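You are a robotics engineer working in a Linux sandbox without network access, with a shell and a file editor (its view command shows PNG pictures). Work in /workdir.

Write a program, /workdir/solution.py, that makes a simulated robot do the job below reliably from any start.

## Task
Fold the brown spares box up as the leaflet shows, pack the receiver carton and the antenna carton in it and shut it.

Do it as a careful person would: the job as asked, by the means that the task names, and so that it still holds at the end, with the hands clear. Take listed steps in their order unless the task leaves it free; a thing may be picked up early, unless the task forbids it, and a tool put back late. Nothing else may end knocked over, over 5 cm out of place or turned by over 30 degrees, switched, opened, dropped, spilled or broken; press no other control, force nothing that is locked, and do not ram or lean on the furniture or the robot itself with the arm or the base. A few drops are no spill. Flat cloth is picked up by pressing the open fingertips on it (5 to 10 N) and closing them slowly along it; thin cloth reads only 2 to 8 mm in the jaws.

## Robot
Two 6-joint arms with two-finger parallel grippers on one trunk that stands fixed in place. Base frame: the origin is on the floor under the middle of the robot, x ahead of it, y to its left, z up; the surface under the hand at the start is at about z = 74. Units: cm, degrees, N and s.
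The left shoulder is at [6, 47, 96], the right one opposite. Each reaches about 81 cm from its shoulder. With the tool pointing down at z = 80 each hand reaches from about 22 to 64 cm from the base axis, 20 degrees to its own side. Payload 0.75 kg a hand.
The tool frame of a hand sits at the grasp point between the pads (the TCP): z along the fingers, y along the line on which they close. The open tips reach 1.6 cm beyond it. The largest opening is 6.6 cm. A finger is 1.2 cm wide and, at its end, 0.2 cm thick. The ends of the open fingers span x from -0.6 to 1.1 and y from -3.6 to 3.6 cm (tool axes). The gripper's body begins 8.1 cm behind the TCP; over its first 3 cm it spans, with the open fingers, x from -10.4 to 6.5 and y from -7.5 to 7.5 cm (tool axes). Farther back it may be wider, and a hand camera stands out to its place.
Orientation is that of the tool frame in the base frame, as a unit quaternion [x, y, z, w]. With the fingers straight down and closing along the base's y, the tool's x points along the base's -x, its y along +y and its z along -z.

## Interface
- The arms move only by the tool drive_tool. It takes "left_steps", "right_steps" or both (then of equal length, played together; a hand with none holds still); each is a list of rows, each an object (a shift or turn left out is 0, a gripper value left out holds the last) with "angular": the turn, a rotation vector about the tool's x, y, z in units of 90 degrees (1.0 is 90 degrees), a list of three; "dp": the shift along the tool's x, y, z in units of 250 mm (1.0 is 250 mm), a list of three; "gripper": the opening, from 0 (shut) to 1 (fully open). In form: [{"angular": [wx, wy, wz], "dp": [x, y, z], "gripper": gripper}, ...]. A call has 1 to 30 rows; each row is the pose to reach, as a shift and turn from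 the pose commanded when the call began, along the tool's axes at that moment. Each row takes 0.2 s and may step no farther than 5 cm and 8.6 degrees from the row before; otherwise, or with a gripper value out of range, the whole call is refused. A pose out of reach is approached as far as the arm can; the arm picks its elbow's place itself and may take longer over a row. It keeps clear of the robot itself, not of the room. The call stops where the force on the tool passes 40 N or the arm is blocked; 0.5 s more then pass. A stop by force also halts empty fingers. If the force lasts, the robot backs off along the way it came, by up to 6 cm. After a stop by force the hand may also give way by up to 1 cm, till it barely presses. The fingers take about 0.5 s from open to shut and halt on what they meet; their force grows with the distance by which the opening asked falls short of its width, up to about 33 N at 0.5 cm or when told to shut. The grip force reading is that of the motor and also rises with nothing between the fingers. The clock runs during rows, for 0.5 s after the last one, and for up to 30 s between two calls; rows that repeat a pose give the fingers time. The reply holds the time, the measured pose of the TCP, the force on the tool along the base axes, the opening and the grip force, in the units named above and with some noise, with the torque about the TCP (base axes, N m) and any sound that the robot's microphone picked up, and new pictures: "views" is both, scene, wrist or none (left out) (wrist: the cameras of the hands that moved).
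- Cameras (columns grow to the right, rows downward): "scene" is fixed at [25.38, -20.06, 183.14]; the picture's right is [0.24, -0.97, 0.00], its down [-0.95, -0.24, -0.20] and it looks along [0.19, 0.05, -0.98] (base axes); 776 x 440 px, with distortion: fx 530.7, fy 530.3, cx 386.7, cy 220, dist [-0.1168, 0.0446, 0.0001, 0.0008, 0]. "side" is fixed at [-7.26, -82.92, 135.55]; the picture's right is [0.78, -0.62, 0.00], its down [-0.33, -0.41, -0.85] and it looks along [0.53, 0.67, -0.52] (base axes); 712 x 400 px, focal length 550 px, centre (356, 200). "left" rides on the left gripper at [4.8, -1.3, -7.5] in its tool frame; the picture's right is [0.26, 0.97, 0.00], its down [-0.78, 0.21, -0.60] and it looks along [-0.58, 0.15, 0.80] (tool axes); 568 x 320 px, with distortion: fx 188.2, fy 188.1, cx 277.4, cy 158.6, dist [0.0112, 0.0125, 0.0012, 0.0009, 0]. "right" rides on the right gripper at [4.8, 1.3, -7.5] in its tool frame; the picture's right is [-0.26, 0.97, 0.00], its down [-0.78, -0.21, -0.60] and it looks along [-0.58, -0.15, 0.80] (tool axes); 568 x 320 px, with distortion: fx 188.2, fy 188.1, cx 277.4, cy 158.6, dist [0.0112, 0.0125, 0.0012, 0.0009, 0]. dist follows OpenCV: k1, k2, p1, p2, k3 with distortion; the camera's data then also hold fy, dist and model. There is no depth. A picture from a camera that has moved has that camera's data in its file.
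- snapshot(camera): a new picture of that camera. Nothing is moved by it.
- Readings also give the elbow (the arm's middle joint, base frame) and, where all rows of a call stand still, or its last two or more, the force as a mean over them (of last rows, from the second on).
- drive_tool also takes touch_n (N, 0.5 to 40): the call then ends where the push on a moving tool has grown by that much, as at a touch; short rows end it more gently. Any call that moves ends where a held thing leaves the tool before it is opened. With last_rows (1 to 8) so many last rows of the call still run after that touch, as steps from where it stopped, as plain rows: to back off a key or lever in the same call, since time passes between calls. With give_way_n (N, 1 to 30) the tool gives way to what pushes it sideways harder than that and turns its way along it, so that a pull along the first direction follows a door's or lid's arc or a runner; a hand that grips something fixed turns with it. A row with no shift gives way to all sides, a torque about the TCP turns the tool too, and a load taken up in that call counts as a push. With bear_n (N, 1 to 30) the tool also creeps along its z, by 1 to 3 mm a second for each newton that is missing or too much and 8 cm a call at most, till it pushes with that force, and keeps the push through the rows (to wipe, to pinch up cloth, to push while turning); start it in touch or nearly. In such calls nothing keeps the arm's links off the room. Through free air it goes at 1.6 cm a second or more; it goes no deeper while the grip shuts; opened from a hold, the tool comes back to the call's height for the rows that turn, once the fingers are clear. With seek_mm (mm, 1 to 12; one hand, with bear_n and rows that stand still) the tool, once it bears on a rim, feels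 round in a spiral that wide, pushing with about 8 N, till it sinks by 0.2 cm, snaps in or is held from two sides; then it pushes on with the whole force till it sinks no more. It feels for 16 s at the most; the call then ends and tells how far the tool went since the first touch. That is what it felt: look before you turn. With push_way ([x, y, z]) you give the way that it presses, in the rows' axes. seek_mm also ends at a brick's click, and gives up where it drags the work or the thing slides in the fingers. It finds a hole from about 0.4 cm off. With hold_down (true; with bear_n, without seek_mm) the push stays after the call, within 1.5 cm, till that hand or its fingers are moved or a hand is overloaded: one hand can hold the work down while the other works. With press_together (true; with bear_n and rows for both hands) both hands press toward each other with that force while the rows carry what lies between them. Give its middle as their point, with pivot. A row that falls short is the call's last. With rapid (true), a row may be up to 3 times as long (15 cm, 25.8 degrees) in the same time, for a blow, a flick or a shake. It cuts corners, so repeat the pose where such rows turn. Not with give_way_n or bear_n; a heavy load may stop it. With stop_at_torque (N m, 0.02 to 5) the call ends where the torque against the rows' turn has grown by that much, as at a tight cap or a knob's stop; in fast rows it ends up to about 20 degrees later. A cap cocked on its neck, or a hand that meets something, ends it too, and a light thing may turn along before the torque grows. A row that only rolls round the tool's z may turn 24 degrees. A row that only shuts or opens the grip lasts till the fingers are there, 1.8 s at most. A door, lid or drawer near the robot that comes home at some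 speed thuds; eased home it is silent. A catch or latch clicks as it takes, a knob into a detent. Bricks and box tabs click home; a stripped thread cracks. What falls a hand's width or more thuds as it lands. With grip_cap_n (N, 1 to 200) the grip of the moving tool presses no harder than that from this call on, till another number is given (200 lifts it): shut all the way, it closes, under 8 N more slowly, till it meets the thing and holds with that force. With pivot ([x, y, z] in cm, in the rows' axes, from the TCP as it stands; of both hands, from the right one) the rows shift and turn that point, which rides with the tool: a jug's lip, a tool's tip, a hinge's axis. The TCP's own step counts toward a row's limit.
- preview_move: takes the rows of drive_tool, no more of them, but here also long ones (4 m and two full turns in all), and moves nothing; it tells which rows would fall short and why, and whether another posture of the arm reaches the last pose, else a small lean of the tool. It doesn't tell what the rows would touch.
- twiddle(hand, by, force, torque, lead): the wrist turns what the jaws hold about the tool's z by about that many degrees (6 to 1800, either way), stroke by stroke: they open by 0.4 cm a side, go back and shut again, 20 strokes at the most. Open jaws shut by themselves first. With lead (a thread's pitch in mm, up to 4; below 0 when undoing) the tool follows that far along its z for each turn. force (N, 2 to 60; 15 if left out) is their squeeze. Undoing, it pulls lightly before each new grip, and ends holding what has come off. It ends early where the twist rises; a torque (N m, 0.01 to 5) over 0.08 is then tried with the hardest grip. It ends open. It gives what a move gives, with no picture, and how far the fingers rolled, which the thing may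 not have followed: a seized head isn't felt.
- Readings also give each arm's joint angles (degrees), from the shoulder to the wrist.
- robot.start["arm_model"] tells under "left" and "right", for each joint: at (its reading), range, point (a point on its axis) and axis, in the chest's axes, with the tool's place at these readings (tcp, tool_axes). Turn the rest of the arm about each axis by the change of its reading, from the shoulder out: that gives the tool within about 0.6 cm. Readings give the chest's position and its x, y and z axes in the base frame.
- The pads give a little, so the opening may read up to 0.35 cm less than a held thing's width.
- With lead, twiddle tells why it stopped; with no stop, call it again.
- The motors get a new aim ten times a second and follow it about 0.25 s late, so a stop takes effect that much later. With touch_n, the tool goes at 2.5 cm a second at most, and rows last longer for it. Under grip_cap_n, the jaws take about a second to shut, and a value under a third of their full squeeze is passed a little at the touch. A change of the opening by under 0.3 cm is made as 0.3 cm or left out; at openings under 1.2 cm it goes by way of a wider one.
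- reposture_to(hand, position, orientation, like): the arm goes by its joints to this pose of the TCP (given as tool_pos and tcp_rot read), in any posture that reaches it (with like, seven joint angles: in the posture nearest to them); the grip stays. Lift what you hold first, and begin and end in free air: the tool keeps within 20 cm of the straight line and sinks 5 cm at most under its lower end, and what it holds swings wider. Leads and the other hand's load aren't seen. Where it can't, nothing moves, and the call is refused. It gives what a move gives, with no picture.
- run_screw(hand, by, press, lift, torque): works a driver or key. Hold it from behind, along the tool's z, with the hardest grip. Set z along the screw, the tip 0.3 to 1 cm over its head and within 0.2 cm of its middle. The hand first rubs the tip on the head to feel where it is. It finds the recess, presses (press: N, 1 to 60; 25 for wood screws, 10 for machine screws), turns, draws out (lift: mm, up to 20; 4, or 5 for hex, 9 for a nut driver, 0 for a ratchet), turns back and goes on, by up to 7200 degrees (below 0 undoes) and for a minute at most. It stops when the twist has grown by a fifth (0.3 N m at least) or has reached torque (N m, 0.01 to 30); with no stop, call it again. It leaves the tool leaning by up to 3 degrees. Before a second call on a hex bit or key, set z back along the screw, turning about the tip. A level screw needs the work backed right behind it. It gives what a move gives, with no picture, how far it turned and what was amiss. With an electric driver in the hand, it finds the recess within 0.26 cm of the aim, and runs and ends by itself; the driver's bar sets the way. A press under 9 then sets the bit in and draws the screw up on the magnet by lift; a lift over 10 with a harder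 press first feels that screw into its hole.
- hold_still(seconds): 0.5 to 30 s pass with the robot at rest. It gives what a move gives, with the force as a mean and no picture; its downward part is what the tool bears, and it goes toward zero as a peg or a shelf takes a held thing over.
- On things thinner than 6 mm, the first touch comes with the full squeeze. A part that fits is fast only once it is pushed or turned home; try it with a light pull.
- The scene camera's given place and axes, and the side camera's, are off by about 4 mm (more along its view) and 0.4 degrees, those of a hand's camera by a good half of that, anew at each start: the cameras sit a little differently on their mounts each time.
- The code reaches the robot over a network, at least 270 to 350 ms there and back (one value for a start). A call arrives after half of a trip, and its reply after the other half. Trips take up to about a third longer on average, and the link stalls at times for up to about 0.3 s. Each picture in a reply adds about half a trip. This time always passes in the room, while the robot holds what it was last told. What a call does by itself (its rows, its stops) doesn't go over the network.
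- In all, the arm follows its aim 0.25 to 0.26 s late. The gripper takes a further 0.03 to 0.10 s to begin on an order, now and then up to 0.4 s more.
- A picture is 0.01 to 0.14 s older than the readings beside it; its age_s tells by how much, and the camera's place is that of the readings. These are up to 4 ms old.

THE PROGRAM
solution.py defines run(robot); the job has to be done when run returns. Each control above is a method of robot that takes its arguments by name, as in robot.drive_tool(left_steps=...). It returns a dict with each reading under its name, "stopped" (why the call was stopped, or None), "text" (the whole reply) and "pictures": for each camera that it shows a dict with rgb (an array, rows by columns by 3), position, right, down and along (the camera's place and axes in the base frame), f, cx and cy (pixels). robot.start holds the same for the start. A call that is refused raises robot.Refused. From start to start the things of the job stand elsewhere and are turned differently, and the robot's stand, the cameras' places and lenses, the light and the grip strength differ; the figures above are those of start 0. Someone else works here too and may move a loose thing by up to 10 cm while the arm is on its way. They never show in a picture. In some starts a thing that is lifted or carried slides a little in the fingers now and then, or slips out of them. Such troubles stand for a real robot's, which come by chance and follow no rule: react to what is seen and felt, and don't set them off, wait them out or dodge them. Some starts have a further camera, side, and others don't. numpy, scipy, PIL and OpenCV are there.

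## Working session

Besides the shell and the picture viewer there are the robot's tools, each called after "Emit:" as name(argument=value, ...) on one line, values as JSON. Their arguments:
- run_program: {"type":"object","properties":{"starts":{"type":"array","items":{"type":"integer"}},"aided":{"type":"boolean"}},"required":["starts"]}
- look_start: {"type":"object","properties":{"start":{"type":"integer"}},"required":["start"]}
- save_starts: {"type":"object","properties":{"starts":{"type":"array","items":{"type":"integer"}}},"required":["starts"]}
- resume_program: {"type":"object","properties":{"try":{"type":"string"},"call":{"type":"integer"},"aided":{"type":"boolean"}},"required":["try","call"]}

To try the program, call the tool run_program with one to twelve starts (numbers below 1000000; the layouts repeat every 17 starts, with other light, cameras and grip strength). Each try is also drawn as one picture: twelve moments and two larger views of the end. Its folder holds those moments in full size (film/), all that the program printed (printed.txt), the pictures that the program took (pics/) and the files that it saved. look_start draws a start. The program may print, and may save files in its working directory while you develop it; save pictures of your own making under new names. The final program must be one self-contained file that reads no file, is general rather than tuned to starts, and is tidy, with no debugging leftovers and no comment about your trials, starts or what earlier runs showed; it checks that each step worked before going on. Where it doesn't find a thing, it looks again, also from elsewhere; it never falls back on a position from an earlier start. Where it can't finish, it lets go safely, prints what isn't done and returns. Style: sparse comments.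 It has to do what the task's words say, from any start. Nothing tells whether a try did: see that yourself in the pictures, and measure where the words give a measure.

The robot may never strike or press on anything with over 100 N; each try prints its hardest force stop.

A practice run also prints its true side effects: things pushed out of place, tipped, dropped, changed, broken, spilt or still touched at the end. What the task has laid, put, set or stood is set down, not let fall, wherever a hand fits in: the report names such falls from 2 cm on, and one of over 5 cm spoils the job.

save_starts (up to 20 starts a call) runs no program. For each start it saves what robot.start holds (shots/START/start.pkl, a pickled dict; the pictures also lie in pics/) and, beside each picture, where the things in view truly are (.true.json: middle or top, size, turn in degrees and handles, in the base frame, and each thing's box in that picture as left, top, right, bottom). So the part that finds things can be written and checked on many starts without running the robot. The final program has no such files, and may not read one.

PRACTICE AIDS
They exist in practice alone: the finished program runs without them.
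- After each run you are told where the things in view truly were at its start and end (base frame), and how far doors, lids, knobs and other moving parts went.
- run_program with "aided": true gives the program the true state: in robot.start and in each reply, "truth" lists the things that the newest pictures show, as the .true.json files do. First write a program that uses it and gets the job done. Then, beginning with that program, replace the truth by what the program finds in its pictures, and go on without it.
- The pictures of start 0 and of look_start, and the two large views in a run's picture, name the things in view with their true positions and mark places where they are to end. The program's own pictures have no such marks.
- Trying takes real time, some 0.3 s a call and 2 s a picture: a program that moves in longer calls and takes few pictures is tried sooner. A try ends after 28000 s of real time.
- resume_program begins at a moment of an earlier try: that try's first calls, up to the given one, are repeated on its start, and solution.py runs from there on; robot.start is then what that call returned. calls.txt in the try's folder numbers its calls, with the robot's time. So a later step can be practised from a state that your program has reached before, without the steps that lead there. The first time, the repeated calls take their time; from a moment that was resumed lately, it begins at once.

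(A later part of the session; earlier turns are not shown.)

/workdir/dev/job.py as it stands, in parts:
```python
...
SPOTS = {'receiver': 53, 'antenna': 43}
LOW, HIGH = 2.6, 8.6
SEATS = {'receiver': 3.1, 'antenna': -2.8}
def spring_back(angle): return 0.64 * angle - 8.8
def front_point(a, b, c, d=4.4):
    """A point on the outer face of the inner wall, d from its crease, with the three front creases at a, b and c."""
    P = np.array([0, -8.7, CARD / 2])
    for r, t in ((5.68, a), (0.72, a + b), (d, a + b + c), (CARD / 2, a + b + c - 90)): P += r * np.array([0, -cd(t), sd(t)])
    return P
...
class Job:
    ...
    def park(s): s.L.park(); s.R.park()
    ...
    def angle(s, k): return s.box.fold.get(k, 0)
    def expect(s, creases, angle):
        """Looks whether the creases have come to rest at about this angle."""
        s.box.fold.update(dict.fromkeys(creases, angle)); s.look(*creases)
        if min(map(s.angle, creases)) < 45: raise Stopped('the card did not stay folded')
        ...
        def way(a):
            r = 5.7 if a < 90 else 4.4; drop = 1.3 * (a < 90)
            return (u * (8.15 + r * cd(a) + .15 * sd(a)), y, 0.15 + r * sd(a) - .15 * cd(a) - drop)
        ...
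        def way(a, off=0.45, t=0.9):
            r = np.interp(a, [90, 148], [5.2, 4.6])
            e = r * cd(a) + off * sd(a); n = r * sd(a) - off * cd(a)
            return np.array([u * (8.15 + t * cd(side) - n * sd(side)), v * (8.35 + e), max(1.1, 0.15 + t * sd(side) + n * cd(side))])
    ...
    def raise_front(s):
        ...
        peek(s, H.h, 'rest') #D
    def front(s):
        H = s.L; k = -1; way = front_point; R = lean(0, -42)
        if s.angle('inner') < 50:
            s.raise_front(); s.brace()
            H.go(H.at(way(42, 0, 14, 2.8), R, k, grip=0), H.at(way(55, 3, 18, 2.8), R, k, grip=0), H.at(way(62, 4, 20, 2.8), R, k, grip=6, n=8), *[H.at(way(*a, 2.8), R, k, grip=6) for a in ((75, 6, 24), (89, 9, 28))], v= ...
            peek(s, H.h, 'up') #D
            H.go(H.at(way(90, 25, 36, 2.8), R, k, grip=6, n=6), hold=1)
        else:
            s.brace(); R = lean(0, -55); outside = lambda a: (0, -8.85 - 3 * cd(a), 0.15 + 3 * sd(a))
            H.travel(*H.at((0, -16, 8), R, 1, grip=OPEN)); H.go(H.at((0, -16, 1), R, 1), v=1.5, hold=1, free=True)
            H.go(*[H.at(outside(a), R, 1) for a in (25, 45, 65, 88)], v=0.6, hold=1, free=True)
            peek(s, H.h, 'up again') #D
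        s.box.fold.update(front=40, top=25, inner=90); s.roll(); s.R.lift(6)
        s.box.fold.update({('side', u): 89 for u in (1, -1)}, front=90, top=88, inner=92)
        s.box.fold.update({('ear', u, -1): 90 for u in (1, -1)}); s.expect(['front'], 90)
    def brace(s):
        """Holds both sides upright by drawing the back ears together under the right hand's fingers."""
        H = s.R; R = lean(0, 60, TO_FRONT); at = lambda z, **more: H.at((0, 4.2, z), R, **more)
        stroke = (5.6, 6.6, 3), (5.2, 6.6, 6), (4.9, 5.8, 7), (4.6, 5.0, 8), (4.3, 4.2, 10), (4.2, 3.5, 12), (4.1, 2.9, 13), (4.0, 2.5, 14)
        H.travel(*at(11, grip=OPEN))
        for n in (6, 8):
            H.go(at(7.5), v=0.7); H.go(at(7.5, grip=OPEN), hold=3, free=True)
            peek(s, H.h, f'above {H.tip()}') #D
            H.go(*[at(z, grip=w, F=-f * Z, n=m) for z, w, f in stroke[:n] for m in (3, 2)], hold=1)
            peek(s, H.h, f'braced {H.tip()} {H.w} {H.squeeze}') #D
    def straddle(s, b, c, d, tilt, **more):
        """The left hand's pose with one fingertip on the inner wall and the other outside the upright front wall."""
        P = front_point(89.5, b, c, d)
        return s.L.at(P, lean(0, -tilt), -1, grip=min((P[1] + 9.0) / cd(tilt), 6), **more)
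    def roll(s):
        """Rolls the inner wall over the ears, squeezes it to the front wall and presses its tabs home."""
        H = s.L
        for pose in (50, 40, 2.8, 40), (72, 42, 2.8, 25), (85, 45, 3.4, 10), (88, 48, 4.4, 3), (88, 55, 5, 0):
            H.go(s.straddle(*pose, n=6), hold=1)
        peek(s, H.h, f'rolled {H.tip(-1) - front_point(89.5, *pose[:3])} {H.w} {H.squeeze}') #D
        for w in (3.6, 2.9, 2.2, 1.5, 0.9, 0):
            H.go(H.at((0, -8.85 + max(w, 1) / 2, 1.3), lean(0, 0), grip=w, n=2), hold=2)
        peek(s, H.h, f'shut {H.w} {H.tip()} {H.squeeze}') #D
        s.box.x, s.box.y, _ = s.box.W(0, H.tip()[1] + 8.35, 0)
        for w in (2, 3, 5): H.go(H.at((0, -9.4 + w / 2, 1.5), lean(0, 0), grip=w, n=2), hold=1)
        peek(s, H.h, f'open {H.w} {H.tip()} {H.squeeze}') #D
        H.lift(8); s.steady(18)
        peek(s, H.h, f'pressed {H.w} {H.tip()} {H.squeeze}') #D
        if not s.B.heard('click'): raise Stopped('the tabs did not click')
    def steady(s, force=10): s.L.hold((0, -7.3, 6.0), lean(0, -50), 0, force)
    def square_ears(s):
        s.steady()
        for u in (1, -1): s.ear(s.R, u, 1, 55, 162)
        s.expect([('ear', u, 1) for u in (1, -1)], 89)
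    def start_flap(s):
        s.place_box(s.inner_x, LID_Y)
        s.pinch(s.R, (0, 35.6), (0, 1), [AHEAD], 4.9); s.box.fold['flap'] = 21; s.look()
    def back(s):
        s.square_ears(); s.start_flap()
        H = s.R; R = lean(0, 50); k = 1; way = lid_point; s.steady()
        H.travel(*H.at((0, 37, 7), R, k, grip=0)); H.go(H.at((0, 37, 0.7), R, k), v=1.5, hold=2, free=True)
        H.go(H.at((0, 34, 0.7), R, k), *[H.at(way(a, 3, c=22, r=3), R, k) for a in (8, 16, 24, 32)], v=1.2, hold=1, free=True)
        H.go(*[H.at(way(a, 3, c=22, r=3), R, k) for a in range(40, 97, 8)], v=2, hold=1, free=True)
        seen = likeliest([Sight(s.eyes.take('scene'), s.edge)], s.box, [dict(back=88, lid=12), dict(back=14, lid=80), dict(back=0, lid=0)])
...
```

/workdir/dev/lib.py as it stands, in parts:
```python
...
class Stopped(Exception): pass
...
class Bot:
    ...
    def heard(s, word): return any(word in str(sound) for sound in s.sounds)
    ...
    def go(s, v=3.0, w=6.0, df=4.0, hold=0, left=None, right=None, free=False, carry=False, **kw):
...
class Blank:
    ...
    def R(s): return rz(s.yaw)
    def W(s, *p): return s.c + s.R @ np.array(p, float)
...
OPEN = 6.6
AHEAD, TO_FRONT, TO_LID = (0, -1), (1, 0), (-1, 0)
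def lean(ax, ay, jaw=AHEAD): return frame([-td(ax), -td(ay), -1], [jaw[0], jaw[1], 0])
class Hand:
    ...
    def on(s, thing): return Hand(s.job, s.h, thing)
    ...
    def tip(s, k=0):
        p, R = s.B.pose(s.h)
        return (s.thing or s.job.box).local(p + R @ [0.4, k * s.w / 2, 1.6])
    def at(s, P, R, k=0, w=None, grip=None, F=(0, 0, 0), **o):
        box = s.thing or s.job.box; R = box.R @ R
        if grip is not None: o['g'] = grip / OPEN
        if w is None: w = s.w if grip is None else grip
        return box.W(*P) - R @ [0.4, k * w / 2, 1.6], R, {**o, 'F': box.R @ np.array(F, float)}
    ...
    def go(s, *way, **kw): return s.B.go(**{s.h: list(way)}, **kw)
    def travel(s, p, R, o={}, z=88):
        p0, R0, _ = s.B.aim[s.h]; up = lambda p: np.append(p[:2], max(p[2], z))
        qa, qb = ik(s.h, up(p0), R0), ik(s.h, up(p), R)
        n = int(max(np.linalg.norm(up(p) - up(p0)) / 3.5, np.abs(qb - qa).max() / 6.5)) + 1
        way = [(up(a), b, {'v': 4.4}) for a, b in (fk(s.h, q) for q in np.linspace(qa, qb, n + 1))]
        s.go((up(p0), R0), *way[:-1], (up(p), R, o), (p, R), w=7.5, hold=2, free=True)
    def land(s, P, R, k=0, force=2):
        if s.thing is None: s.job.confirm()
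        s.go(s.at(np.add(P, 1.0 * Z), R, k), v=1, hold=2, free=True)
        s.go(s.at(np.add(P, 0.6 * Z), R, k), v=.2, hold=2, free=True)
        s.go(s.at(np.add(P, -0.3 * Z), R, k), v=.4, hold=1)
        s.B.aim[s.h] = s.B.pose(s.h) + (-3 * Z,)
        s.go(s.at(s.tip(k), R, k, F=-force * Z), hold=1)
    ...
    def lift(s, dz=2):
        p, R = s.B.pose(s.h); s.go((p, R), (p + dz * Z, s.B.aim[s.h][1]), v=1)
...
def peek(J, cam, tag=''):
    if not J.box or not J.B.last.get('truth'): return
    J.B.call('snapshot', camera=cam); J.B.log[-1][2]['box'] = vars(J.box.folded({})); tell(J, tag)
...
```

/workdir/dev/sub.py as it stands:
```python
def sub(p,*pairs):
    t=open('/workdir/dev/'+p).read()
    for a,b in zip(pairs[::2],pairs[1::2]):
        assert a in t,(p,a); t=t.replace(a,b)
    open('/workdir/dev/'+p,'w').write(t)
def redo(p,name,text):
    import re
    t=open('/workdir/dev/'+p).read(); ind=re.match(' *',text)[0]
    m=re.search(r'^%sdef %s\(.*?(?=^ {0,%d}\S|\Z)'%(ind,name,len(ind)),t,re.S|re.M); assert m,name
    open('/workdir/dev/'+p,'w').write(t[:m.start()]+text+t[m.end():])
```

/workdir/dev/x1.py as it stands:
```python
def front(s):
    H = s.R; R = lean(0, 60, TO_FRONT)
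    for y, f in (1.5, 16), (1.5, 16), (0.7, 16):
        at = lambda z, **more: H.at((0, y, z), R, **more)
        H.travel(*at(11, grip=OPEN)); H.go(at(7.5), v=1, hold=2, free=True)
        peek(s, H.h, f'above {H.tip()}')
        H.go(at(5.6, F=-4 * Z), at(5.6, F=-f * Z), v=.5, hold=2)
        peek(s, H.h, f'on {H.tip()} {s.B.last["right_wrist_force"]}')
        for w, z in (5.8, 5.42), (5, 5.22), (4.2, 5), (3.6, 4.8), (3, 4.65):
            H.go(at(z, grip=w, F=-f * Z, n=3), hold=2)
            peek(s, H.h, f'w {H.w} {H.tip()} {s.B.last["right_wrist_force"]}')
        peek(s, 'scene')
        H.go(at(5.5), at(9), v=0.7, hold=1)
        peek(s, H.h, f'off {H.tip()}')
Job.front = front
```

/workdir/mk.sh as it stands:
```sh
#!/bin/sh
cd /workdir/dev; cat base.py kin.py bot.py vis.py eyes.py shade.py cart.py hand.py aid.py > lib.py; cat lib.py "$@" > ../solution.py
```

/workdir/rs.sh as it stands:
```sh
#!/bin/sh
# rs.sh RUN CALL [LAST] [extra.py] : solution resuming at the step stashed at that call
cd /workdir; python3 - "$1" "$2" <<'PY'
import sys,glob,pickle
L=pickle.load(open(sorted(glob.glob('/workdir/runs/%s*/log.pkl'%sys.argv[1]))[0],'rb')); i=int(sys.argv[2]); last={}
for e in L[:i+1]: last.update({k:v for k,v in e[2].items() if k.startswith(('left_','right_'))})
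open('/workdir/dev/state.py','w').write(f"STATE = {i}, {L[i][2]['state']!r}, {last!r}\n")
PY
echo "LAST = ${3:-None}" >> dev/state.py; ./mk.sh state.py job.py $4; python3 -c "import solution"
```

```bash
cd /workdir && cat > /tmp/c.py <<'E'
import sys; sys.path.insert(0,'/workdir/dev')
from sub import *
redo('job.py','front','''    def front(s):
        H = s.L; R = lean(0, -42); way = lambda *angles, **more: H.at(front_point(*angles, 2.8) + GRIP_X * X, R, -1, **more)
        if s.angle('inner') > 45: raise Stopped('the inner wall is bent out of shape')
        s.raise_front(); s.brace()
        H.go(way(30, 0, 14, grip=0), way(42, 0, 14), way(55, 3, 18), way(62, 4, 20, grip=6, n=8), way(75, 6, 24, w=6), way(89, 9, 28, w=6), v=.8, hold=1, free=True)
        peek(s, H.h, 'up') #D
        H.go(way(90, 25, 36, n=6), hold=1)
        s.box.fold.update(front=40, top=25, inner=90); s.roll(); s.seat_tabs()
        s.box.fold.update({('side', u): 89 for u in (1, -1)}, front=90, top=88, inner=92)
        s.box.fold.update({('ear', u, -1): 90 for u in (1, -1)}); s.expect(['front'], 90)
''')
redo('job.py','brace','''    def brace(s):
        """Holds both sides upright by drawing the back ears together under the right hand's fingers."""
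        H = s.R; R = lean(0, 60, TO_FRONT); at = lambda z, **more: H.at((0, 4.2, z), R, **more)
        stroke = (5.6, 6.6, 3), (5.2, 6.6, 6), (4.9, 5.8, 7), (4.6, 5.0, 8), (4.3, 4.2, 10), (4.2, 3.5, 12), (4.1, 2.9, 13), (4.0, 2.5, 14)
        H.travel(*at(11, grip=OPEN)); H.go(at(7.5), v=0.7, hold=2, free=True)
        peek(s, H.h, f'above {H.tip()}') #D
        H.go(*[at(z, grip=w, F=-f * Z, n=n) for z, w, f in stroke for n in (3, 2)], hold=1)
        peek(s, H.h, f'braced {H.tip()} {H.w} {H.squeeze}') #D
''')
sub('job.py',"return s.L.at(P, lean(0, -tilt), -1,","return s.L.at(P + GRIP_X * X, lean(0, -tilt), -1,","LOW, HIGH = 2.6, 8.6","LOW, HIGH = 2.6, 8.6\nGRIP_X = -4")
redo('job.py','roll','''    def roll(s):
        """Rolls the inner wall over the ears and squeezes it to the front wall."""
        H = s.L
        for pose in (50, 40, 2.8, 40), (72, 42, 2.8, 25), (85, 45, 3.4, 10), (88, 48, 4.4, 3), (88, 55, 5, 0):
            H.go(s.straddle(*pose, n=6), hold=1)
        peek(s, H.h, f'rolled {H.tip(-1) - front_point(89.5, *pose[:3])} {H.w} {H.squeeze}') #D
        for w in (3.6, 2.9, 2.2, 1.5, 0.9, 0):
            H.go(H.at((GRIP_X, -8.85 + max(w, 1) / 2, 1.5), lean(0, 0), grip=w, n=2), hold=2)
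        peek(s, H.h, f'shut {H.w} {H.tip()} {H.squeeze}') #D
        s.box.x, s.box.y, _ = s.box.W(0, H.tip()[1] + 8.35, 0)
    def seat_tabs(s):
        """While the left hand keeps the wall shut, the right hand presses on its top till the tabs click."""
        L, H = s.L, s.R.on(s.box); R = lean(28, 15, TO_FRONT); P = np.array([4.5, -8.2, 6.3])
        H.lift(5); H.travel(*H.at(P + 4 * Z, R, grip=0)); H.land(P, R, force=8); P = H.tip()
        peek(s, H.h, f'landed {P}') #D
        for force in 14, 20, 24:
            L.go(s.B.aim['left'][:2], hold=3, grip_cap_n=7)
            peek(s, L.h, f'eased {L.w} {L.squeeze}') #D
            H.go(H.at(P, R, F=-force * Z), hold=4)
            peek(s, H.h, f'pressed {H.tip()} {s.B.last["right_wrist_force"]}') #D
            L.go(s.B.aim['left'][:2], hold=3, grip_cap_n=200)
            peek(s, L.h, f'squeezed {L.w} {L.squeeze}') #D
            if s.B.heard('click'): break
        H.lift(6); H.park()
        for w in (2, 3, 5): L.go(L.at((GRIP_X, -9.4 + w / 2, 1.5), lean(0, 0), grip=w, n=2), hold=1)
        peek(s, L.h, f'open {L.w} {L.tip()} {L.squeeze}') #D
        L.lift(8)
        if not s.B.heard('click'): raise Stopped('the tabs did not click')
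''')
E
python3 /tmp/c.py; ./rs.sh 052 364 11
```

```text
(no output)
```

Emit:
resume_program(try="runs/052_start0", call=364, aided=true)

```text
start 0: the program ran to its end; ended at 972 s after 63 calls; force stops 0; side effects: none; picture: runs/054_start0/film.png
truly, at the start (base frame, cm): brown spares box middle [45.5, -20.2, 74.1], turned -155.0 degrees; receiver carton middle [38.3, 13.6, 74.8], turned 153.0 degrees; brown spares box inside top [45.6, -20.3, 74.3], turned -155.0 degrees; antenna carton middle [53.7, 14.5, 74.8], turned 139.0 degrees; brown spares box right side middle [35.5, -24.8, 74.1], turned to -0.0 degrees (shut 90.0, open 0.0); brown spares box right front ear middle [30.7, -14.6, 74.1], turned to -0.0 degrees (shut 90.0, open 0.0); brown spares box right back ear middle [40.3, -35.0, 74.1], turned to 0.0 degrees (shut 90.0, open 0.0); brown spares box front wall middle [40.6, -9.7, 74.1], turned to -0.0 degrees (shut 90.0, open 0.0); brown spares box wall top middle [39.2, -6.8, 74.1], turned to -0.0 degrees (shut 90.0, open 0.0); brown spares box back wall middle [50.4, -30.6, 74.1], turned to -0.0 degrees (shut 90.0, open 0.0); brown spares box inner wall middle [37.9, -4.0, 74.1], turned to -0.0 degrees (shut 90.0, open 0.0); brown spares box left side middle [55.5, -15.5, 74.1], turned to -0.0 degrees (shut 90.0, open 0.0); brown spares box left front ear middle [50.7, -5.3, 74.1], turned to -0.0 degrees (shut 90.0, open 0.0); brown spares box left back ear middle [60.2, -25.7, 74.1], turned to 0.0 degrees (shut 90.0, open 0.0); brown spares box right lid wing middle [46.2, -45.1, 74.1], turned to 0.0 degrees (shut 90.0, open 0.0); brown spares box lid middle [55.0, -40.6, 74.1], turned to 0.0 degrees (shut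 90.0, open 0.0)
truly, at the end (base frame, cm): brown spares box middle [39.9, 0.7, 74.2], turned 180.0 degrees; receiver carton middle [36.4, 53.1, 74.8], turned 180.0 degrees; brown spares box inside top [39.9, 0.6, 74.3], turned 180.0 degrees; antenna carton middle [36.5, 43.2, 74.8], turned -180.0 degrees; brown spares box lid flap middle [39.6, -32.3, 74.2], turned to 0.2 degrees (shut 90.0, open 0.0); brown spares box right lid wing middle [29.8, -22.1, 74.2], turned to 0.1 degrees (shut 90.0, open 0.0); brown spares box lid middle [39.7, -21.8, 74.1], turned to 0.0 degrees (shut 90.0, open 0.0); brown spares box wall top middle [39.9, 9.1, 79.9], turned to 80.2 degrees (shut 90.0, open 0.0); brown spares box right front ear middle [34.7, 9.1, 77.0], turned to 89.6 degrees (shut 90.0, open 0.0); brown spares box left lid wing middle [49.6, -22.2, 74.2], turned to 0.1 degrees (shut 90.0, open 0.0); grey cell spacer middle [59.0, 33.5, 75.0], turned -90.0 degrees; brown spares box front wall middle [39.9, 9.4, 77.0], turned to 89.6 degrees (shut 90.0, open 0.0); brown spares box inner wall middle [39.9, 8.7, 77.1], turned to 98.9 degrees (shut 90.0, open 0.0); cell holder middle [61.0, 52.0, 79.4], turned -90.0 degrees
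truly, parts that move: brown spares box right side turns from 90 (shut) to 0 (open) degrees: -0 at the start, -0 to 92 on the way, 90 at the end; brown spares box right front ear turns from 90 (shut) to 0 (open) degrees: -0 at the start, -0 to 90 on the way, 89.6 at the end; brown spares box right back ear turns from 90 (shut) to 0 (open) degrees: 0 at the start, 0 to 84.4 on the way, 80.3 at the end; brown spares box front wall turns from 90 (shut) to 0 (open) degrees: -0 at the start, -0 to 90.5 on the way, 89.6 at the end; brown spares box wall top turns from 90 (shut) to 0 (open) degrees: -0 at the start, -0 to 97.5 on the way, 80.2 at the end; brown spares box back wall turns from 90 (shut) to 0 (open) degrees: -0 at the start, -0.1 to 0.2 on the way, -0.1 at the end; brown spares box inner wall turns from 90 (shut) to 0 (open) degrees: -0 at the start, -0 to 100.2 on the way, 98.9 at the end; brown spares box left side turns from 90 (shut) to 0 (open) degrees: -0 at the start, -0 to 91 on the way, 88.8 at the end
```

```bash
cd /workdir; cut -c1-220 runs/054_start0/dbg.txt
```

```text
== [364] roll the front wall over
  [367] confirm 0.69 0.69
[376] up | (38.7,0.6,180) d(0.1,-0.2,0) SN=74 SF=74 ENf=86 ENb=82 EFf=86 EFb=78 fro=79 top=8 inn=26
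[379] rest | (38.7,0.6,180) d(0.1,-0.2,0) SN=74 SF=74 ENf=78 ENb=82 EFf=79 EFb=78 fro=38 inn=15
[383] above [0.1  4.1  7.44] | (38.7,0.6,180) d(0.1,-0.2,0) SN=74 SF=74 ENf=78 ENb=82 EFf=79 EFb=78 fro=38 inn=15
[386] braced [-0.26  4.22  4.04] 2.25 0.0 | (38.7,0.6,180) d(0.1,-0.2,0) SN=92 SF=91 ENf=88 ENb=83 EFf=87 EFb=79 fro=32 inn=15
[389] up | (39.2,0.5,178) d(-0.4,-0.1,-2) SN=92 SF=91 ENf=90 ENb=82 EFf=90 EFb=81 fro=90 top=4 inn=19
[396] rolled [-3.99  0.2   0.17] 3.96 0.3 | (39.2,0.5,178) d(-0.4,-0.1,-2) SN=91 SF=91 ENf=90 ENb=82 EFf=90 EFb=82 fro=90 top=95 inn=47
  left the tool
  left the tool
  [402] NOTE ['heard: click, click']
[403] shut 0.87 [-3.73 -8.18  1.57] 14.6 | (39.2,0.5,179) d(-0.4,-0.1,-1) SN=90 SF=89 ENf=90 ENb=80 EFf=90 EFb=78 fro=90 top=80 inn=100
[411] landed [ 4.6  -8.31  6.23] | (39.5,0.5,179) d(-0.7,-0.3,-1) t1 SN=90 SF=89 ENf=90 ENb=80 EFf=90 EFb=78 fro=90 top=80 inn=100
[413] eased 0.86 15.2 | (39.5,0.5,179) d(-0.7,-0.3,-1) SN=90 SF=89 ENf=90 ENb=80 EFf=90 EFb=78 fro=90 top=80 inn=100
[415] pressed [ 4.59 -8.32  6.21] [-0.1, 0.3, 16.4] | (39.5,0.5,179) d(-0.7,-0.3,-1) SN=90 SF=89 ENf=90 ENb=80 EFf=90 EFb=78 fro=90 top=80 inn=100
[417] squeezed 0.86 15.0 | (39.5,0.5,179) d(-0.7,-0.3,-1) SN=90 SF=89 ENf=90 ENb=80 EFf=90 EFb=78 fro=90 top=80 inn=100
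[424] open 4.96 [-4.08 -7.    1.55] 0.1 | (39.9,0.7,180) d(-1.1,-0.5,0) SN=90 SF=89 ENf=90 ENb=80 EFf=90 EFb=78 fro=90 top=80 inn=99
[427] look 0.86 fro:90 | (39.9,0.7,180) d(0.1,-0.1,0) ENf=90 fro=90 top=80 inn=99
```

```bash
cd /workdir && cat > /tmp/c.py <<'E'
import sys; sys.path.insert(0,'/workdir/dev')
from sub import *
redo('job.py','seat_tabs','''    def seat_tabs(s):
        """While the left hand keeps the wall shut, the right hand presses on its top till the tabs click."""
        L, H = s.L, s.R.on(s.box); R = lean(28, 15, TO_FRONT); P = np.array([4.5, -8.2, 6.3])
        squeeze = lambda force: L.go((*s.B.aim['left'][:2], {'g': 0}), hold=3, grip_cap_n=force)
        H.lift(5); H.travel(*H.at(P + 4 * Z, R, grip=0)); H.land(P, R, force=8); P = H.tip()
        peek(s, H.h, f'landed {P}') #D
        for force in 14, 20, 24:
            squeeze(8)
            peek(s, L.h, f'eased {L.w} {L.squeeze}') #D
            H.go(H.at(P, R, F=-force * Z), hold=4)
            peek(s, H.h, f'pressed {H.tip()} {s.B.last["right_wrist_force"]}') #D
            squeeze(200)
            peek(s, L.h, f'squeezed {L.w} {L.squeeze}') #D
            if s.B.heard('click'): break
''')
sub('job.py',"s.roll(); s.seat_tabs()\n","""s.roll()
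        if not s.B.heard('click'): s.seat_tabs()
        s.R.lift(6); s.R.park()
        for w in (2, 3, 5): H.go(H.at((GRIP_X, -9.4 + w / 2, 1.5), lean(0, 0), grip=w, n=2), hold=1)
        peek(s, H.h, f'open {H.w} {H.tip()} {H.squeeze}') #D
        H.lift(8)
        if not s.B.heard('click'): raise Stopped('the tabs did not click')
""","for w in (3.6, 2.9, 2.2, 1.5, 0.9, 0):","for w in (3.6, 2.9, 2.2, 1.5, 0.9, 0, 0):","for z, w, f in stroke for n","for z, w, f in stroke[:STROKES] for n")
E
python3 /tmp/c.py; echo "STROKES = 5" > dev/x1.py; ./rs.sh 052 364 11 x1.py
```

```text
(no output)
```

Emit:
resume_program(try="runs/052_start0", call=364, aided=true)

```text
start 0: the program ran to its end; ended at 1001 s after 85 calls; force stops 0; side effects: none; picture: runs/055_start0/film.png
truly, at the start (base frame, cm): brown spares box middle [45.5, -20.2, 74.1], turned -155.0 degrees; receiver carton middle [38.3, 13.6, 74.8], turned 153.0 degrees; brown spares box inside top [45.6, -20.3, 74.3], turned -155.0 degrees; antenna carton middle [53.7, 14.5, 74.8], turned 139.0 degrees; brown spares box right side middle [35.5, -24.8, 74.1], turned to -0.0 degrees (shut 90.0, open 0.0); brown spares box right front ear middle [30.7, -14.6, 74.1], turned to -0.0 degrees (shut 90.0, open 0.0); brown spares box right back ear middle [40.3, -35.0, 74.1], turned to 0.0 degrees (shut 90.0, open 0.0); brown spares box front wall middle [40.6, -9.7, 74.1], turned to -0.0 degrees (shut 90.0, open 0.0); brown spares box wall top middle [39.2, -6.8, 74.1], turned to -0.0 degrees (shut 90.0, open 0.0); brown spares box back wall middle [50.4, -30.6, 74.1], turned to -0.0 degrees (shut 90.0, open 0.0); brown spares box inner wall middle [37.9, -4.0, 74.1], turned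 to -0.0 degrees (shut 90.0, open 0.0); brown spares box left side middle [55.5, -15.5, 74.1], turned to -0.0 degrees (shut 90.0, open 0.0); brown spares box left front ear middle [50.7, -5.3, 74.1], turned to -0.0 degrees (shut 90.0, open 0.0); brown spares box left back ear middle [60.2, -25.7, 74.1], turned to 0.0 degrees (shut 90.0, open 0.0); brown spares box right lid wing middle [46.2, -45.1, 74.1], turned to 0.0 degrees (shut 90.0, open 0.0); brown spares box lid middle [55.0, -40.6, 74.1], turned to 0.0 degrees (shut 90.0, open 0.0)
truly, at the end (base frame, cm): brown spares box middle [39.5, 0.5, 74.1], turned -180.0 degrees; receiver carton middle [36.4, 53.1, 74.8], turned 180.0 degrees; brown spares box inside top [39.5, 0.3, 74.3], turned -180.0 degrees; antenna carton middle [36.5, 43.2, 74.8], turned -180.0 degrees; brown spares box lid flap middle [39.7, -32.6, 74.2], turned to 1.3 degrees (shut 90.0, open 0.0); brown spares box right lid wing middle [29.7, -22.5, 74.2], turned to 0.2 degrees (shut 90.0, open 0.0); brown spares box lid middle [39.6, -22.1, 74.2], turned to -0.1 degrees (shut 90.0, open 0.0); brown spares box wall top middle [39.5, 12.6, 79.0], turned to 38.4 degrees (shut 90.0, open 0.0); brown spares box inner wall middle [39.5, 10.0, 80.3], turned to 69.6 degrees (shut 90.0, open 0.0); brown spares box right front ear middle [33.7, 9.3, 77.5], turned to 79.5 degrees (shut 90.0, open 0.0); brown spares box front wall middle [39.5, 10.9, 76.4], turned to 51.8 degrees (shut 90.0, open 0.0); brown spares box left lid wing middle [49.6, -22.4, 74.2], turned to 0.2 degrees (shut 90.0, open 0.0); grey cell spacer middle [59.0, 33.5, 75.0], turned -90.0 degrees; cell holder middle [61.0, 52.0, 79.4], turned -90.0 degrees; brown spares box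 left front ear middle [45.3, 9.3, 77.5], turned to 79.7 degrees (shut 90.0, open 0.0); brown spares box right back ear middle [33.8, -8.3, 77.5], turned to 81.4 degrees (shut 90.0, open 0.0)
truly, parts that move: brown spares box right side turns from 90 (shut) to 0 (open) degrees: -0 at the start, -0 to 88.4 on the way, 79.8 at the end; brown spares box right front ear turns from 90 (shut) to 0 (open) degrees: -0 at the start, -0 to 105 on the way, 79.5 at the end; brown spares box right back ear turns from 90 (shut) to 0 (open) degrees: 0 at the start, 0 to 87.6 on the way, 81.4 at the end; brown spares box front wall turns from 90 (shut) to 0 (open) degrees: -0 at the start, -0 to 91.4 on the way, 51.8 at the end; brown spares box wall top turns from 90 (shut) to 0 (open) degrees: -0 at the start, -0 to 71.7 on the way, 38.4 at the end; brown spares box back wall turns from 90 (shut) to 0 (open) degrees: -0 at the start, -2.4 to 0.8 on the way, 0.1 at the end; brown spares box inner wall turns from 90 (shut) to 0 (open) degrees: -0 at the start, -0 to 121.4 on the way, 69.6 at the end; brown spares box left side turns from 90 (shut) to 0 (open) degrees: -0 at the start, -0 to 88.4 on the way, 79.7 at the end
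Trouble (roll the front wall over): the tabs did not click
Trouble (roll the front wall over): the inner wall is bent out of shape
Trouble (roll the front wall over): the inner wall is bent out of shape
Trouble (roll the front wall over): the inner wall is bent out of shape
Not done: roll the front wall over, fold the back wall up, fold the far wing in, fold the near wing in, fold the flap in, pack the receiver carton, pack the antenna carton, shut the lid
```

```bash
cd /workdir; cut -c1-220 runs/055_start0/dbg.txt
```

```text
== [364] roll the front wall over
  [367] confirm 0.69 0.69
[376] up | (38.7,0.7,180) d(0.1,-0.3,0) SN=74 SF=74 ENf=86 ENb=82 EFf=86 EFb=78 fro=79 top=8 inn=26
[379] rest | (38.7,0.7,180) d(0.1,-0.3,0) SN=74 SF=74 ENf=78 ENb=82 EFf=79 EFb=78 fro=38 inn=15
[383] above [0.06 4.17 7.48] | (38.7,0.7,180) d(0.1,-0.3,0) SN=74 SF=74 ENf=78 ENb=82 EFf=79 EFb=78 fro=38 inn=15
[386] braced [-0.26  4.05  4.83] 4.08 0.1 | (38.8,0.8,180) d(0.0,-0.4,0) SN=85 SF=81 ENf=79 ENb=84 EFf=79 EFb=81 fro=35 inn=15
[389] up | (38.8,0.8,180) d(0.0,-0.4,0) SN=85 SF=81 ENf=90 ENb=85 EFf=91 EFb=82 fro=90 top=7 inn=22
[396] rolled [-4.21  0.06  0.33] 3.99 2.6 | (38.9,0.6,180) d(-0.1,-0.2,0) SN=86 SF=85 ENf=90 ENb=86 EFf=90 EFb=81 fro=90 top=35 inn=107
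  left the tool
  left the tool
  left the tool
[405] shut 0.81 [-3.78 -8.32  1.38] 31.8 | (38.8,0.6,179) d(0.0,-0.2,-1) SN=88 SF=88 ENf=90 ENb=82 EFf=90 EFb=75 fro=90 top=59 inn=121
[413] landed [ 4.51 -8.3   6.51] | (39.3,0.6,180) d(-0.5,-0.2,0) t2 SN=88 SF=88 ENf=90 ENb=82 EFf=90 EFb=75 fro=90 top=60 inn=120
[415] eased 0.87 8.7 | (39.3,0.6,180) d(-0.5,-0.2,0) t2 SN=88 SF=88 ENf=90 ENb=82 EFf=90 EFb=75 fro=90 top=60 inn=119
[417] pressed [ 4.52 -8.33  6.49] [2.2, 3.1, 16.7] | (39.3,0.7,180) d(-0.5,-0.3,0) t2 SN=88 SF=88 ENf=90 ENb=82 EFf=90 EFb=75 fro=90 top=61 inn=118
[419] squeezed 0.81 33.0 | (39.3,0.7,180) d(-0.5,-0.3,0) t2 SN=88 SF=88 ENf=90 ENb=82 EFf=90 EFb=75 fro=90 top=61 inn=118
[421] eased 0.87 8.6 | (39.3,0.7,180) d(-0.5,-0.3,0) t2 SN=88 SF=88 ENf=90 ENb=82 EFf=90 EFb=75 fro=90 top=61 inn=118
[423] pressed [ 4.51 -8.29  6.46] [0.8, -0.3, 21.2] | (39.3,0.7,180) d(-0.5,-0.3,0) t2 SN=88 SF=88 ENf=90 ENb=82 EFf=90 EFb=75 fro=90 top=63 inn=116
[425] squeezed 0.81 33.1 | (39.3,0.7,180) d(-0.5,-0.3,0) t2 SN=88 SF=88 ENf=90 ENb=82 EFf=90 EFb=75 fro=90 top=64 inn=116
[427] eased 0.88 9.0 | (39.3,0.7,180) d(-0.5,-0.3,0) t2 SN=88 SF=88 ENf=90 ENb=82 EFf=90 EFb=75 fro=90 top=66 inn=114
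[429] pressed [ 4.52 -8.25  6.37] [1.0, 3.4, 26.4] | (39.3,0.7,180) d(-0.5,-0.3,0) t2 SN=88 SF=88 ENf=90 ENb=82 EFf=90 EFb=75 fro=90 top=70 inn=110
[431] squeezed 0.82 33.0 | (39.2,0.7,180) d(-0.4,-0.3,0) t2 SN=88 SF=88 ENf=90 ENb=82 EFf=90 EFb=75 fro=90 top=72 inn=108
[438] open 5.0 [-4.22 -7.13  1.52] 0.8 | (39.4,1.1,180) d(-0.6,-0.7,0) SN=87 SF=87 ENf=89 ENb=82 EFf=89 EFb=75 fro=86 top=46 inn=83
!! [439] the tabs did not click
[440]  | (39.4,1.4,181) d(-0.6,-1.0,1) t2 SN=87 SF=87 ENf=89 ENb=82 EFf=89 EFb=75 fro=85 top=42 inn=87 bac=-2
[444] look 0.60  | (39.5,0.5,180) d(-0.1,-1.3,-1) ENf=80 ENb=81 EFf=80 fro=52 top=38 inn=70
  believed {'SF': 74, 'SN': 50, 'inn': 90, 'ENb': 79, 'EFb': 79, 'ENf': 90, 'EFf': 79, 'fro': 40, 'top': 25}
!! [444] the inner wall is bent out of shape
[445]  | (39.5,0.5,180) d(-0.1,-1.3,-1) ENf=80 ENb=81 EFf=80 fro=52 top=38 inn=70
[446] look 0.66  | (39.5,0.5,180) d(-0.1,-1.2,-1) ENf=80 ENb=81 EFf=80 fro=52 top=38 inn=70
  believed {'SF': 74, 'SN': 50, 'inn': 90, 'ENb': 79, 'EFb': 79, 'ENf': 90, 'EFf': 79, 'fro': 40, 'top': 25}
!! [446] the inner wall is bent out of shape
[447]  | (39.5,0.5,180) d(-0.1,-1.2,-1) ENf=80 ENb=81 EFf=80 fro=52 top=38 inn=70
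[448] look 0.65  | (39.5,0.5,180) d(-0.1,-1.3,-1) ENf=80 ENb=81 EFf=80 fro=52 top=38 inn=70
  believed {'SF': 74, 'SN': 50, 'inn': 90, 'ENb': 79, 'EFb': 79, 'ENf': 90, 'EFf': 79, 'fro': 40, 'top': 25}
!! [448] the inner wall is bent out of shape
[449]  | (39.5,0.5,180) d(-0.1,-1.3,-1) ENf=80 ENb=81 EFf=80 fro=52 top=38 inn=70
```

```bash
cd /workdir && cat > /tmp/c.py <<'E'
import sys; sys.path.insert(0,'/workdir/dev')
from sub import *
redo('job.py','seat_tabs','''    def seat_tabs(s):
        """While the left hand keeps the wall shut and strokes it downward, the right hand presses on its top till the tabs click."""
        L, H = s.L, s.R.on(s.box); R = lean(28, 15, TO_FRONT); P = np.array([4.5, -8.1, 6.3])
        H.lift(5); H.travel(*H.at(P + 4 * Z, R, grip=0)); H.land(P, R, force=8); P, Q = H.tip(), L.tip()
        peek(s, H.h, f'landed {P} {Q}') #D
        for force in 18, 24, 28, 28:
            L.go(L.at(Q, lean(0, 0), grip=0, w=1), hold=3, grip_cap_n=8)
            s.B.go(left=[L.at(Q - 0.5 * Z, lean(0, 0), F=-12 * Z)], right=[H.at(P, R, F=-force * Z)], hold=6)
            peek(s, H.h, f'pressed {H.tip()} {s.B.last["right_wrist_force"]} {L.tip()} {s.B.last["left_wrist_force"]} {L.squeeze}') #D
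            if s.B.heard('click'): break
            L.go(L.at(L.tip(), lean(0, 0), grip=0, w=1), hold=3, grip_cap_n=200); Q = L.tip()
            peek(s, L.h, f'squeezed {L.w} {L.squeeze}') #D
''')
sub('job.py',"-8.85 + max(w, 1) / 2, 1.5), lean(0, 0), grip=w, n=2), hold=2)","-8.85 + max(w, 1) / 2, 2), lean(0, 0), grip=w, n=2), hold=2)")
E
python3 /tmp/c.py; ./rs.sh 052 364 11 x1.py
```

```text
(no output)
```

Emit:
resume_program(try="runs/052_start0", call=364, aided=true)

```text
start 0: the program ran to its end; ended at 971 s after 62 calls; force stops 0; side effects: none; picture: runs/056_start0/film.png
truly, at the start (base frame, cm): brown spares box middle [45.5, -20.2, 74.1], turned -155.0 degrees; receiver carton middle [38.3, 13.6, 74.8], turned 153.0 degrees; brown spares box inside top [45.6, -20.3, 74.3], turned -155.0 degrees; antenna carton middle [53.7, 14.5, 74.8], turned 139.0 degrees; brown spares box right side middle [35.5, -24.8, 74.1], turned to -0.0 degrees (shut 90.0, open 0.0); brown spares box right front ear middle [30.7, -14.6, 74.1], turned to -0.0 degrees (shut 90.0, open 0.0); brown spares box right back ear middle [40.3, -35.0, 74.1], turned to 0.0 degrees (shut 90.0, open 0.0); brown spares box front wall middle [40.6, -9.7, 74.1], turned to -0.0 degrees (shut 90.0, open 0.0); brown spares box wall top middle [39.2, -6.8, 74.1], turned to -0.0 degrees (shut 90.0, open 0.0); brown spares box back wall middle [50.4, -30.6, 74.1], turned to -0.0 degrees (shut 90.0, open 0.0); brown spares box inner wall middle [37.9, -4.0, 74.1], turned to -0.0 degrees (shut 90.0, open 0.0); brown spares box left side middle [55.5, -15.5, 74.1], turned to -0.0 degrees (shut 90.0, open 0.0); brown spares box left front ear middle [50.7, -5.3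, 74.1], turned to -0.0 degrees (shut 90.0, open 0.0); brown spares box left back ear middle [60.2, -25.7, 74.1], turned to 0.0 degrees (shut 90.0, open 0.0); brown spares box right lid wing middle [46.2, -45.1, 74.1], turned to 0.0 degrees (shut 90.0, open 0.0); brown spares box lid middle [55.0, -40.6, 74.1], turned to 0.0 degrees (shut 90.0, open 0.0)
truly, at the end (base frame, cm): brown spares box middle [38.8, 0.9, 74.2], turned -179.0 degrees; receiver carton middle [36.4, 53.1, 74.8], turned 180.0 degrees; brown spares box inside top [38.8, 0.8, 74.3], turned -179.0 degrees; antenna carton middle [36.5, 43.2, 74.8], turned -180.0 degrees; brown spares box lid flap middle [39.1, -32.1, 74.2], turned to 0.2 degrees (shut 90.0, open 0.0); brown spares box right lid wing middle [29.0, -22.0, 74.2], turned to 0.1 degrees (shut 90.0, open 0.0); brown spares box lid middle [39.0, -21.6, 74.1], turned to 0.0 degrees (shut 90.0, open 0.0); brown spares box wall top middle [38.7, 9.3, 79.9], turned to 80.0 degrees (shut 90.0, open 0.0); brown spares box right front ear middle [33.4, 9.2, 77.1], turned to 89.6 degrees (shut 90.0, open 0.0); brown spares box left lid wing middle [48.9, -21.9, 74.2], turned to 0.1 degrees (shut 90.0, open 0.0); brown spares box front wall middle [38.7, 9.6, 77.0], turned to 89.6 degrees (shut 90.0, open 0.0); grey cell spacer middle [59.0, 33.5, 75.0], turned -90.0 degrees; brown spares box inner wall middle [38.7, 8.9, 77.2], turned to 99.2 degrees (shut 90.0, open 0.0); cell holder middle [61.0, 52.0, 79.4], turned -90.0 degrees; brown spares box left front ear middle [44.0, 9.3, 77.1], turned to 89.6 degrees (shut 90.0, open 0.0)
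truly, parts that move: brown spares box right side turns from 90 (shut) to 0 (open) degrees: -0 at the start, -0 to 88.8 on the way, 88.8 at the end; brown spares box right front ear turns from 90 (shut) to 0 (open) degrees: -0 at the start, -0 to 106.3 on the way, 89.6 at the end; brown spares box right back ear turns from 90 (shut) to 0 (open) degrees: 0 at the start, 0 to 85.9 on the way, 81.7 at the end; brown spares box front wall turns from 90 (shut) to 0 (open) degrees: -0 at the start, -0 to 91.5 on the way, 89.6 at the end; brown spares box wall top turns from 90 (shut) to 0 (open) degrees: -0 at the start, -0 to 80 on the way, 80 at the end; brown spares box back wall turns from 90 (shut) to 0 (open) degrees: -0 at the start, -0.1 to 0.7 on the way, -0 at the end; brown spares box inner wall turns from 90 (shut) to 0 (open) degrees: -0 at the start, -0 to 122.2 on the way, 99.2 at the end; brown spares box left side turns from 90 (shut) to 0 (open) degrees: -0 at the start, -0 to 88.8 on the way, 88.8 at the end
```

```bash
cd /workdir; cut -c1-250 runs/056_start0/dbg.txt | sed -n '5,30p'
```

```text
[383] above [0.09 4.13 7.46] | (38.7,0.7,180) d(0.1,-0.3,0) SN=74 SF=74 ENf=78 ENb=82 EFf=79 EFb=78 fro=38 inn=15
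[386] braced [-0.24  4.14  4.81] 4.06 0.0 | (38.7,0.7,180) d(0.1,-0.3,0) SN=85 SF=82 ENf=78 ENb=84 EFf=79 EFb=80 fro=36 inn=15
[389] up | (38.7,0.7,180) d(0.1,-0.3,0) SN=85 SF=81 ENf=90 ENb=85 EFf=91 EFb=81 fro=90 top=7 inn=22
[396] rolled [-4.37  0.03  0.45] 3.99 1.8 | (38.9,0.6,180) d(-0.1,-0.2,0) SN=86 SF=85 ENf=90 ENb=86 EFf=90 EFb=78 fro=90 top=37 inn=104
  left the tool
  left the tool
  left the tool
[405] shut 0.81 [-3.77 -8.51  1.74] 26.8 | (38.5,0.7,180) d(0.3,-0.3,0) SN=88 SF=88 ENf=90 ENb=82 EFf=90 EFb=73 fro=90 top=59 inn=121
[413] landed [ 4.44 -8.11  6.38] [-3.98 -8.51  1.85] | (38.7,0.9,180) d(0.1,-0.3,0) t1 SN=88 SF=88 ENf=90 ENb=82 EFf=90 EFb=73 fro=90 top=60 inn=120
  [415] NOTE ['heard: click, click']
[416] pressed [ 4.43 -8.05  6.12] [-2.1, -4.7, 18.7] [-3.7  -8.69  0.65] [1.6, -3.1, 7.0] 5.4 | (38.8,1.0,180) d(0.0,-0.4,0) SN=89 SF=89 ENf=90 ENb=82 EFf=90 EFb=73 fro=90 top=80 inn=101
[423] open 5.0 [-4.06 -7.1   1.52] 0.0 | (38.8,0.9,181) d(0.0,-0.3,1) SN=89 SF=89 ENf=90 ENb=82 EFf=90 EFb=73 fro=90 top=80 inn=99
[426] look 0.84 fro:90 | (38.8,0.9,181) d(0.0,-0.2,0) ENf=90 EFf=90 fro=90 top=80 inn=99
```

```bash
cd /workdir; sed -i 's/stroke\[:STROKES\]/stroke/' dev/job.py; ./rs.sh 052 364
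```

```text
(no output)
```

Emit:
resume_program(try="runs/052_start0", call=364, aided=true)

```text
start 0: the program ran to its end; ended at 1847 s after 465 calls; force stops 0; side effects: none; picture: runs/057_start0/film.png
truly, at the start (base frame, cm): brown spares box middle [45.5, -20.2, 74.1], turned -155.0 degrees; receiver carton middle [38.3, 13.6, 74.8], turned 153.0 degrees; brown spares box inside top [45.6, -20.3, 74.3], turned -155.0 degrees; antenna carton middle [53.7, 14.5, 74.8], turned 139.0 degrees; brown spares box right side middle [35.5, -24.8, 74.1], turned to -0.0 degrees (shut 90.0, open 0.0); brown spares box right front ear middle [30.7, -14.6, 74.1], turned to -0.0 degrees (shut 90.0, open 0.0); brown spares box right back ear middle [40.3, -35.0, 74.1], turned to 0.0 degrees (shut 90.0, open 0.0); brown spares box front wall middle [40.6, -9.7, 74.1], turned to -0.0 degrees (shut 90.0, open 0.0); brown spares box wall top middle [39.2, -6.8, 74.1], turned to -0.0 degrees (shut 90.0, open 0.0); brown spares box back wall middle [50.4, -30.6, 74.1], turned to -0.0 degrees (shut 90.0, open 0.0); brown spares box inner wall middle [37.9, -4.0, 74.1], turned to -0.0 degrees (shut 90.0, open 0.0); brown spares box left side middle [55.5, -15.5, 74.1], turned to -0.0 degrees (shut 90.0, open 0.0); brown spares box left front ear middle [50.7, -5.3, 74.1], turned to -0.0 degrees (shut 90.0, open 0.0); brown spares box left back ear middle [60.2, -25.7, 74.1], turned to 0.0 degrees (shut 90.0, open 0.0); brown spares box right lid wing middle [46.2, -45.1, 74.1], turned to 0.0 degrees (shut 90.0, open 0.0); brown spares box lid middle [55.0, -40.6, 74.1], turned to 0.0 degrees (shut 90.0, open 0.0)
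truly, at the end (base frame, cm): brown spares box middle [40.3, 8.2, 74.1], turned 179.0 degrees; receiver carton middle [39.9, 5.0, 75.1], turned 178.0 degrees; brown spares box inside top [40.3, 8.0, 74.3], turned 179.0 degrees; antenna carton middle [39.9, 10.9, 75.1], turned 179.0 degrees; brown spares box lid flap middle [39.9, -21.6, 83.4], turned to 63.2 degrees (shut 90.0, open 0.0); brown spares box wall top middle [40.5, 16.6, 79.9], turned to 89.8 degrees (shut 90.0, open 0.0); brown spares box right front ear middle [35.2, 16.6, 77.0], turned to 89.6 degrees (shut 90.0, open 0.0); brown spares box front wall middle [40.5, 16.9, 77.0], turned to 89.5 degrees (shut 90.0, open 0.0); brown spares box inner wall middle [40.5, 16.2, 77.0], turned to 89.5 degrees (shut 90.0, open 0.0); brown spares box right lid wing middle [32.3, -13.1, 80.4], turned to 88.3 degrees (shut 90.0, open 0.0); brown spares box left front ear middle [45.7, 16.5, 77.0], turned to 89.6 degrees (shut 90.0, open 0.0); brown spares box lid middle [40.1, -13.7, 78.2], turned to 7.4 degrees (shut 90.0, open 0.0); brown spares box right side middle [32.2, 8.3, 77.0], turned to 89.2 degrees (shut 90.0, open 0.0); grey cell spacer middle [59.0, 33.5, 75.0], turned -90.0 degrees; cell holder middle [61.0, 52.0, 79.4], turned -90.0 degrees; brown spares box left lid wing middle [47.7, -13.4, 80.4], turned to 90.9 degrees (shut 90.0, open 0.0)
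truly, parts that move: brown spares box right side turns from 90 (shut) to 0 (open) degrees: -0 at the start, -0 to 92 on the way, 89.2 at the end; brown spares box right front ear turns from 90 (shut) to 0 (open) degrees: -0 at the start, -0 to 90.8 on the way, 89.6 at the end; brown spares box right back ear turns from 90 (shut) to 0 (open) degrees: 0 at the start, 0 to 166.9 on the way, 90.4 at the end; brown spares box front wall turns from 90 (shut) to 0 (open) degrees: -0 at the start, -0 to 90.5 on the way, 89.5 at the end; brown spares box wall top turns from 90 (shut) to 0 (open) degrees: -0 at the start, -0 to 97.8 on the way, 89.8 at the end; brown spares box back wall turns from 90 (shut) to 0 (open) degrees: -0 at the start, -0 to 89.5 on the way, 12.6 at the end; brown spares box inner wall turns from 90 (shut) to 0 (open) degrees: -0 at the start, -0 to 107.5 on the way, 89.5 at the end; brown spares box left side turns from 90 (shut) to 0 (open) degrees: -0 at the start, -0 to 91.2 on the way, 89.2 at the end
Trouble (shut the lid): the lid sprang open
Trouble (shut the lid): the lid sprang open
Trouble (shut the lid): the lid sprang open
Trouble (shut the lid): the lid sprang open
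Not done: shut the lid
```

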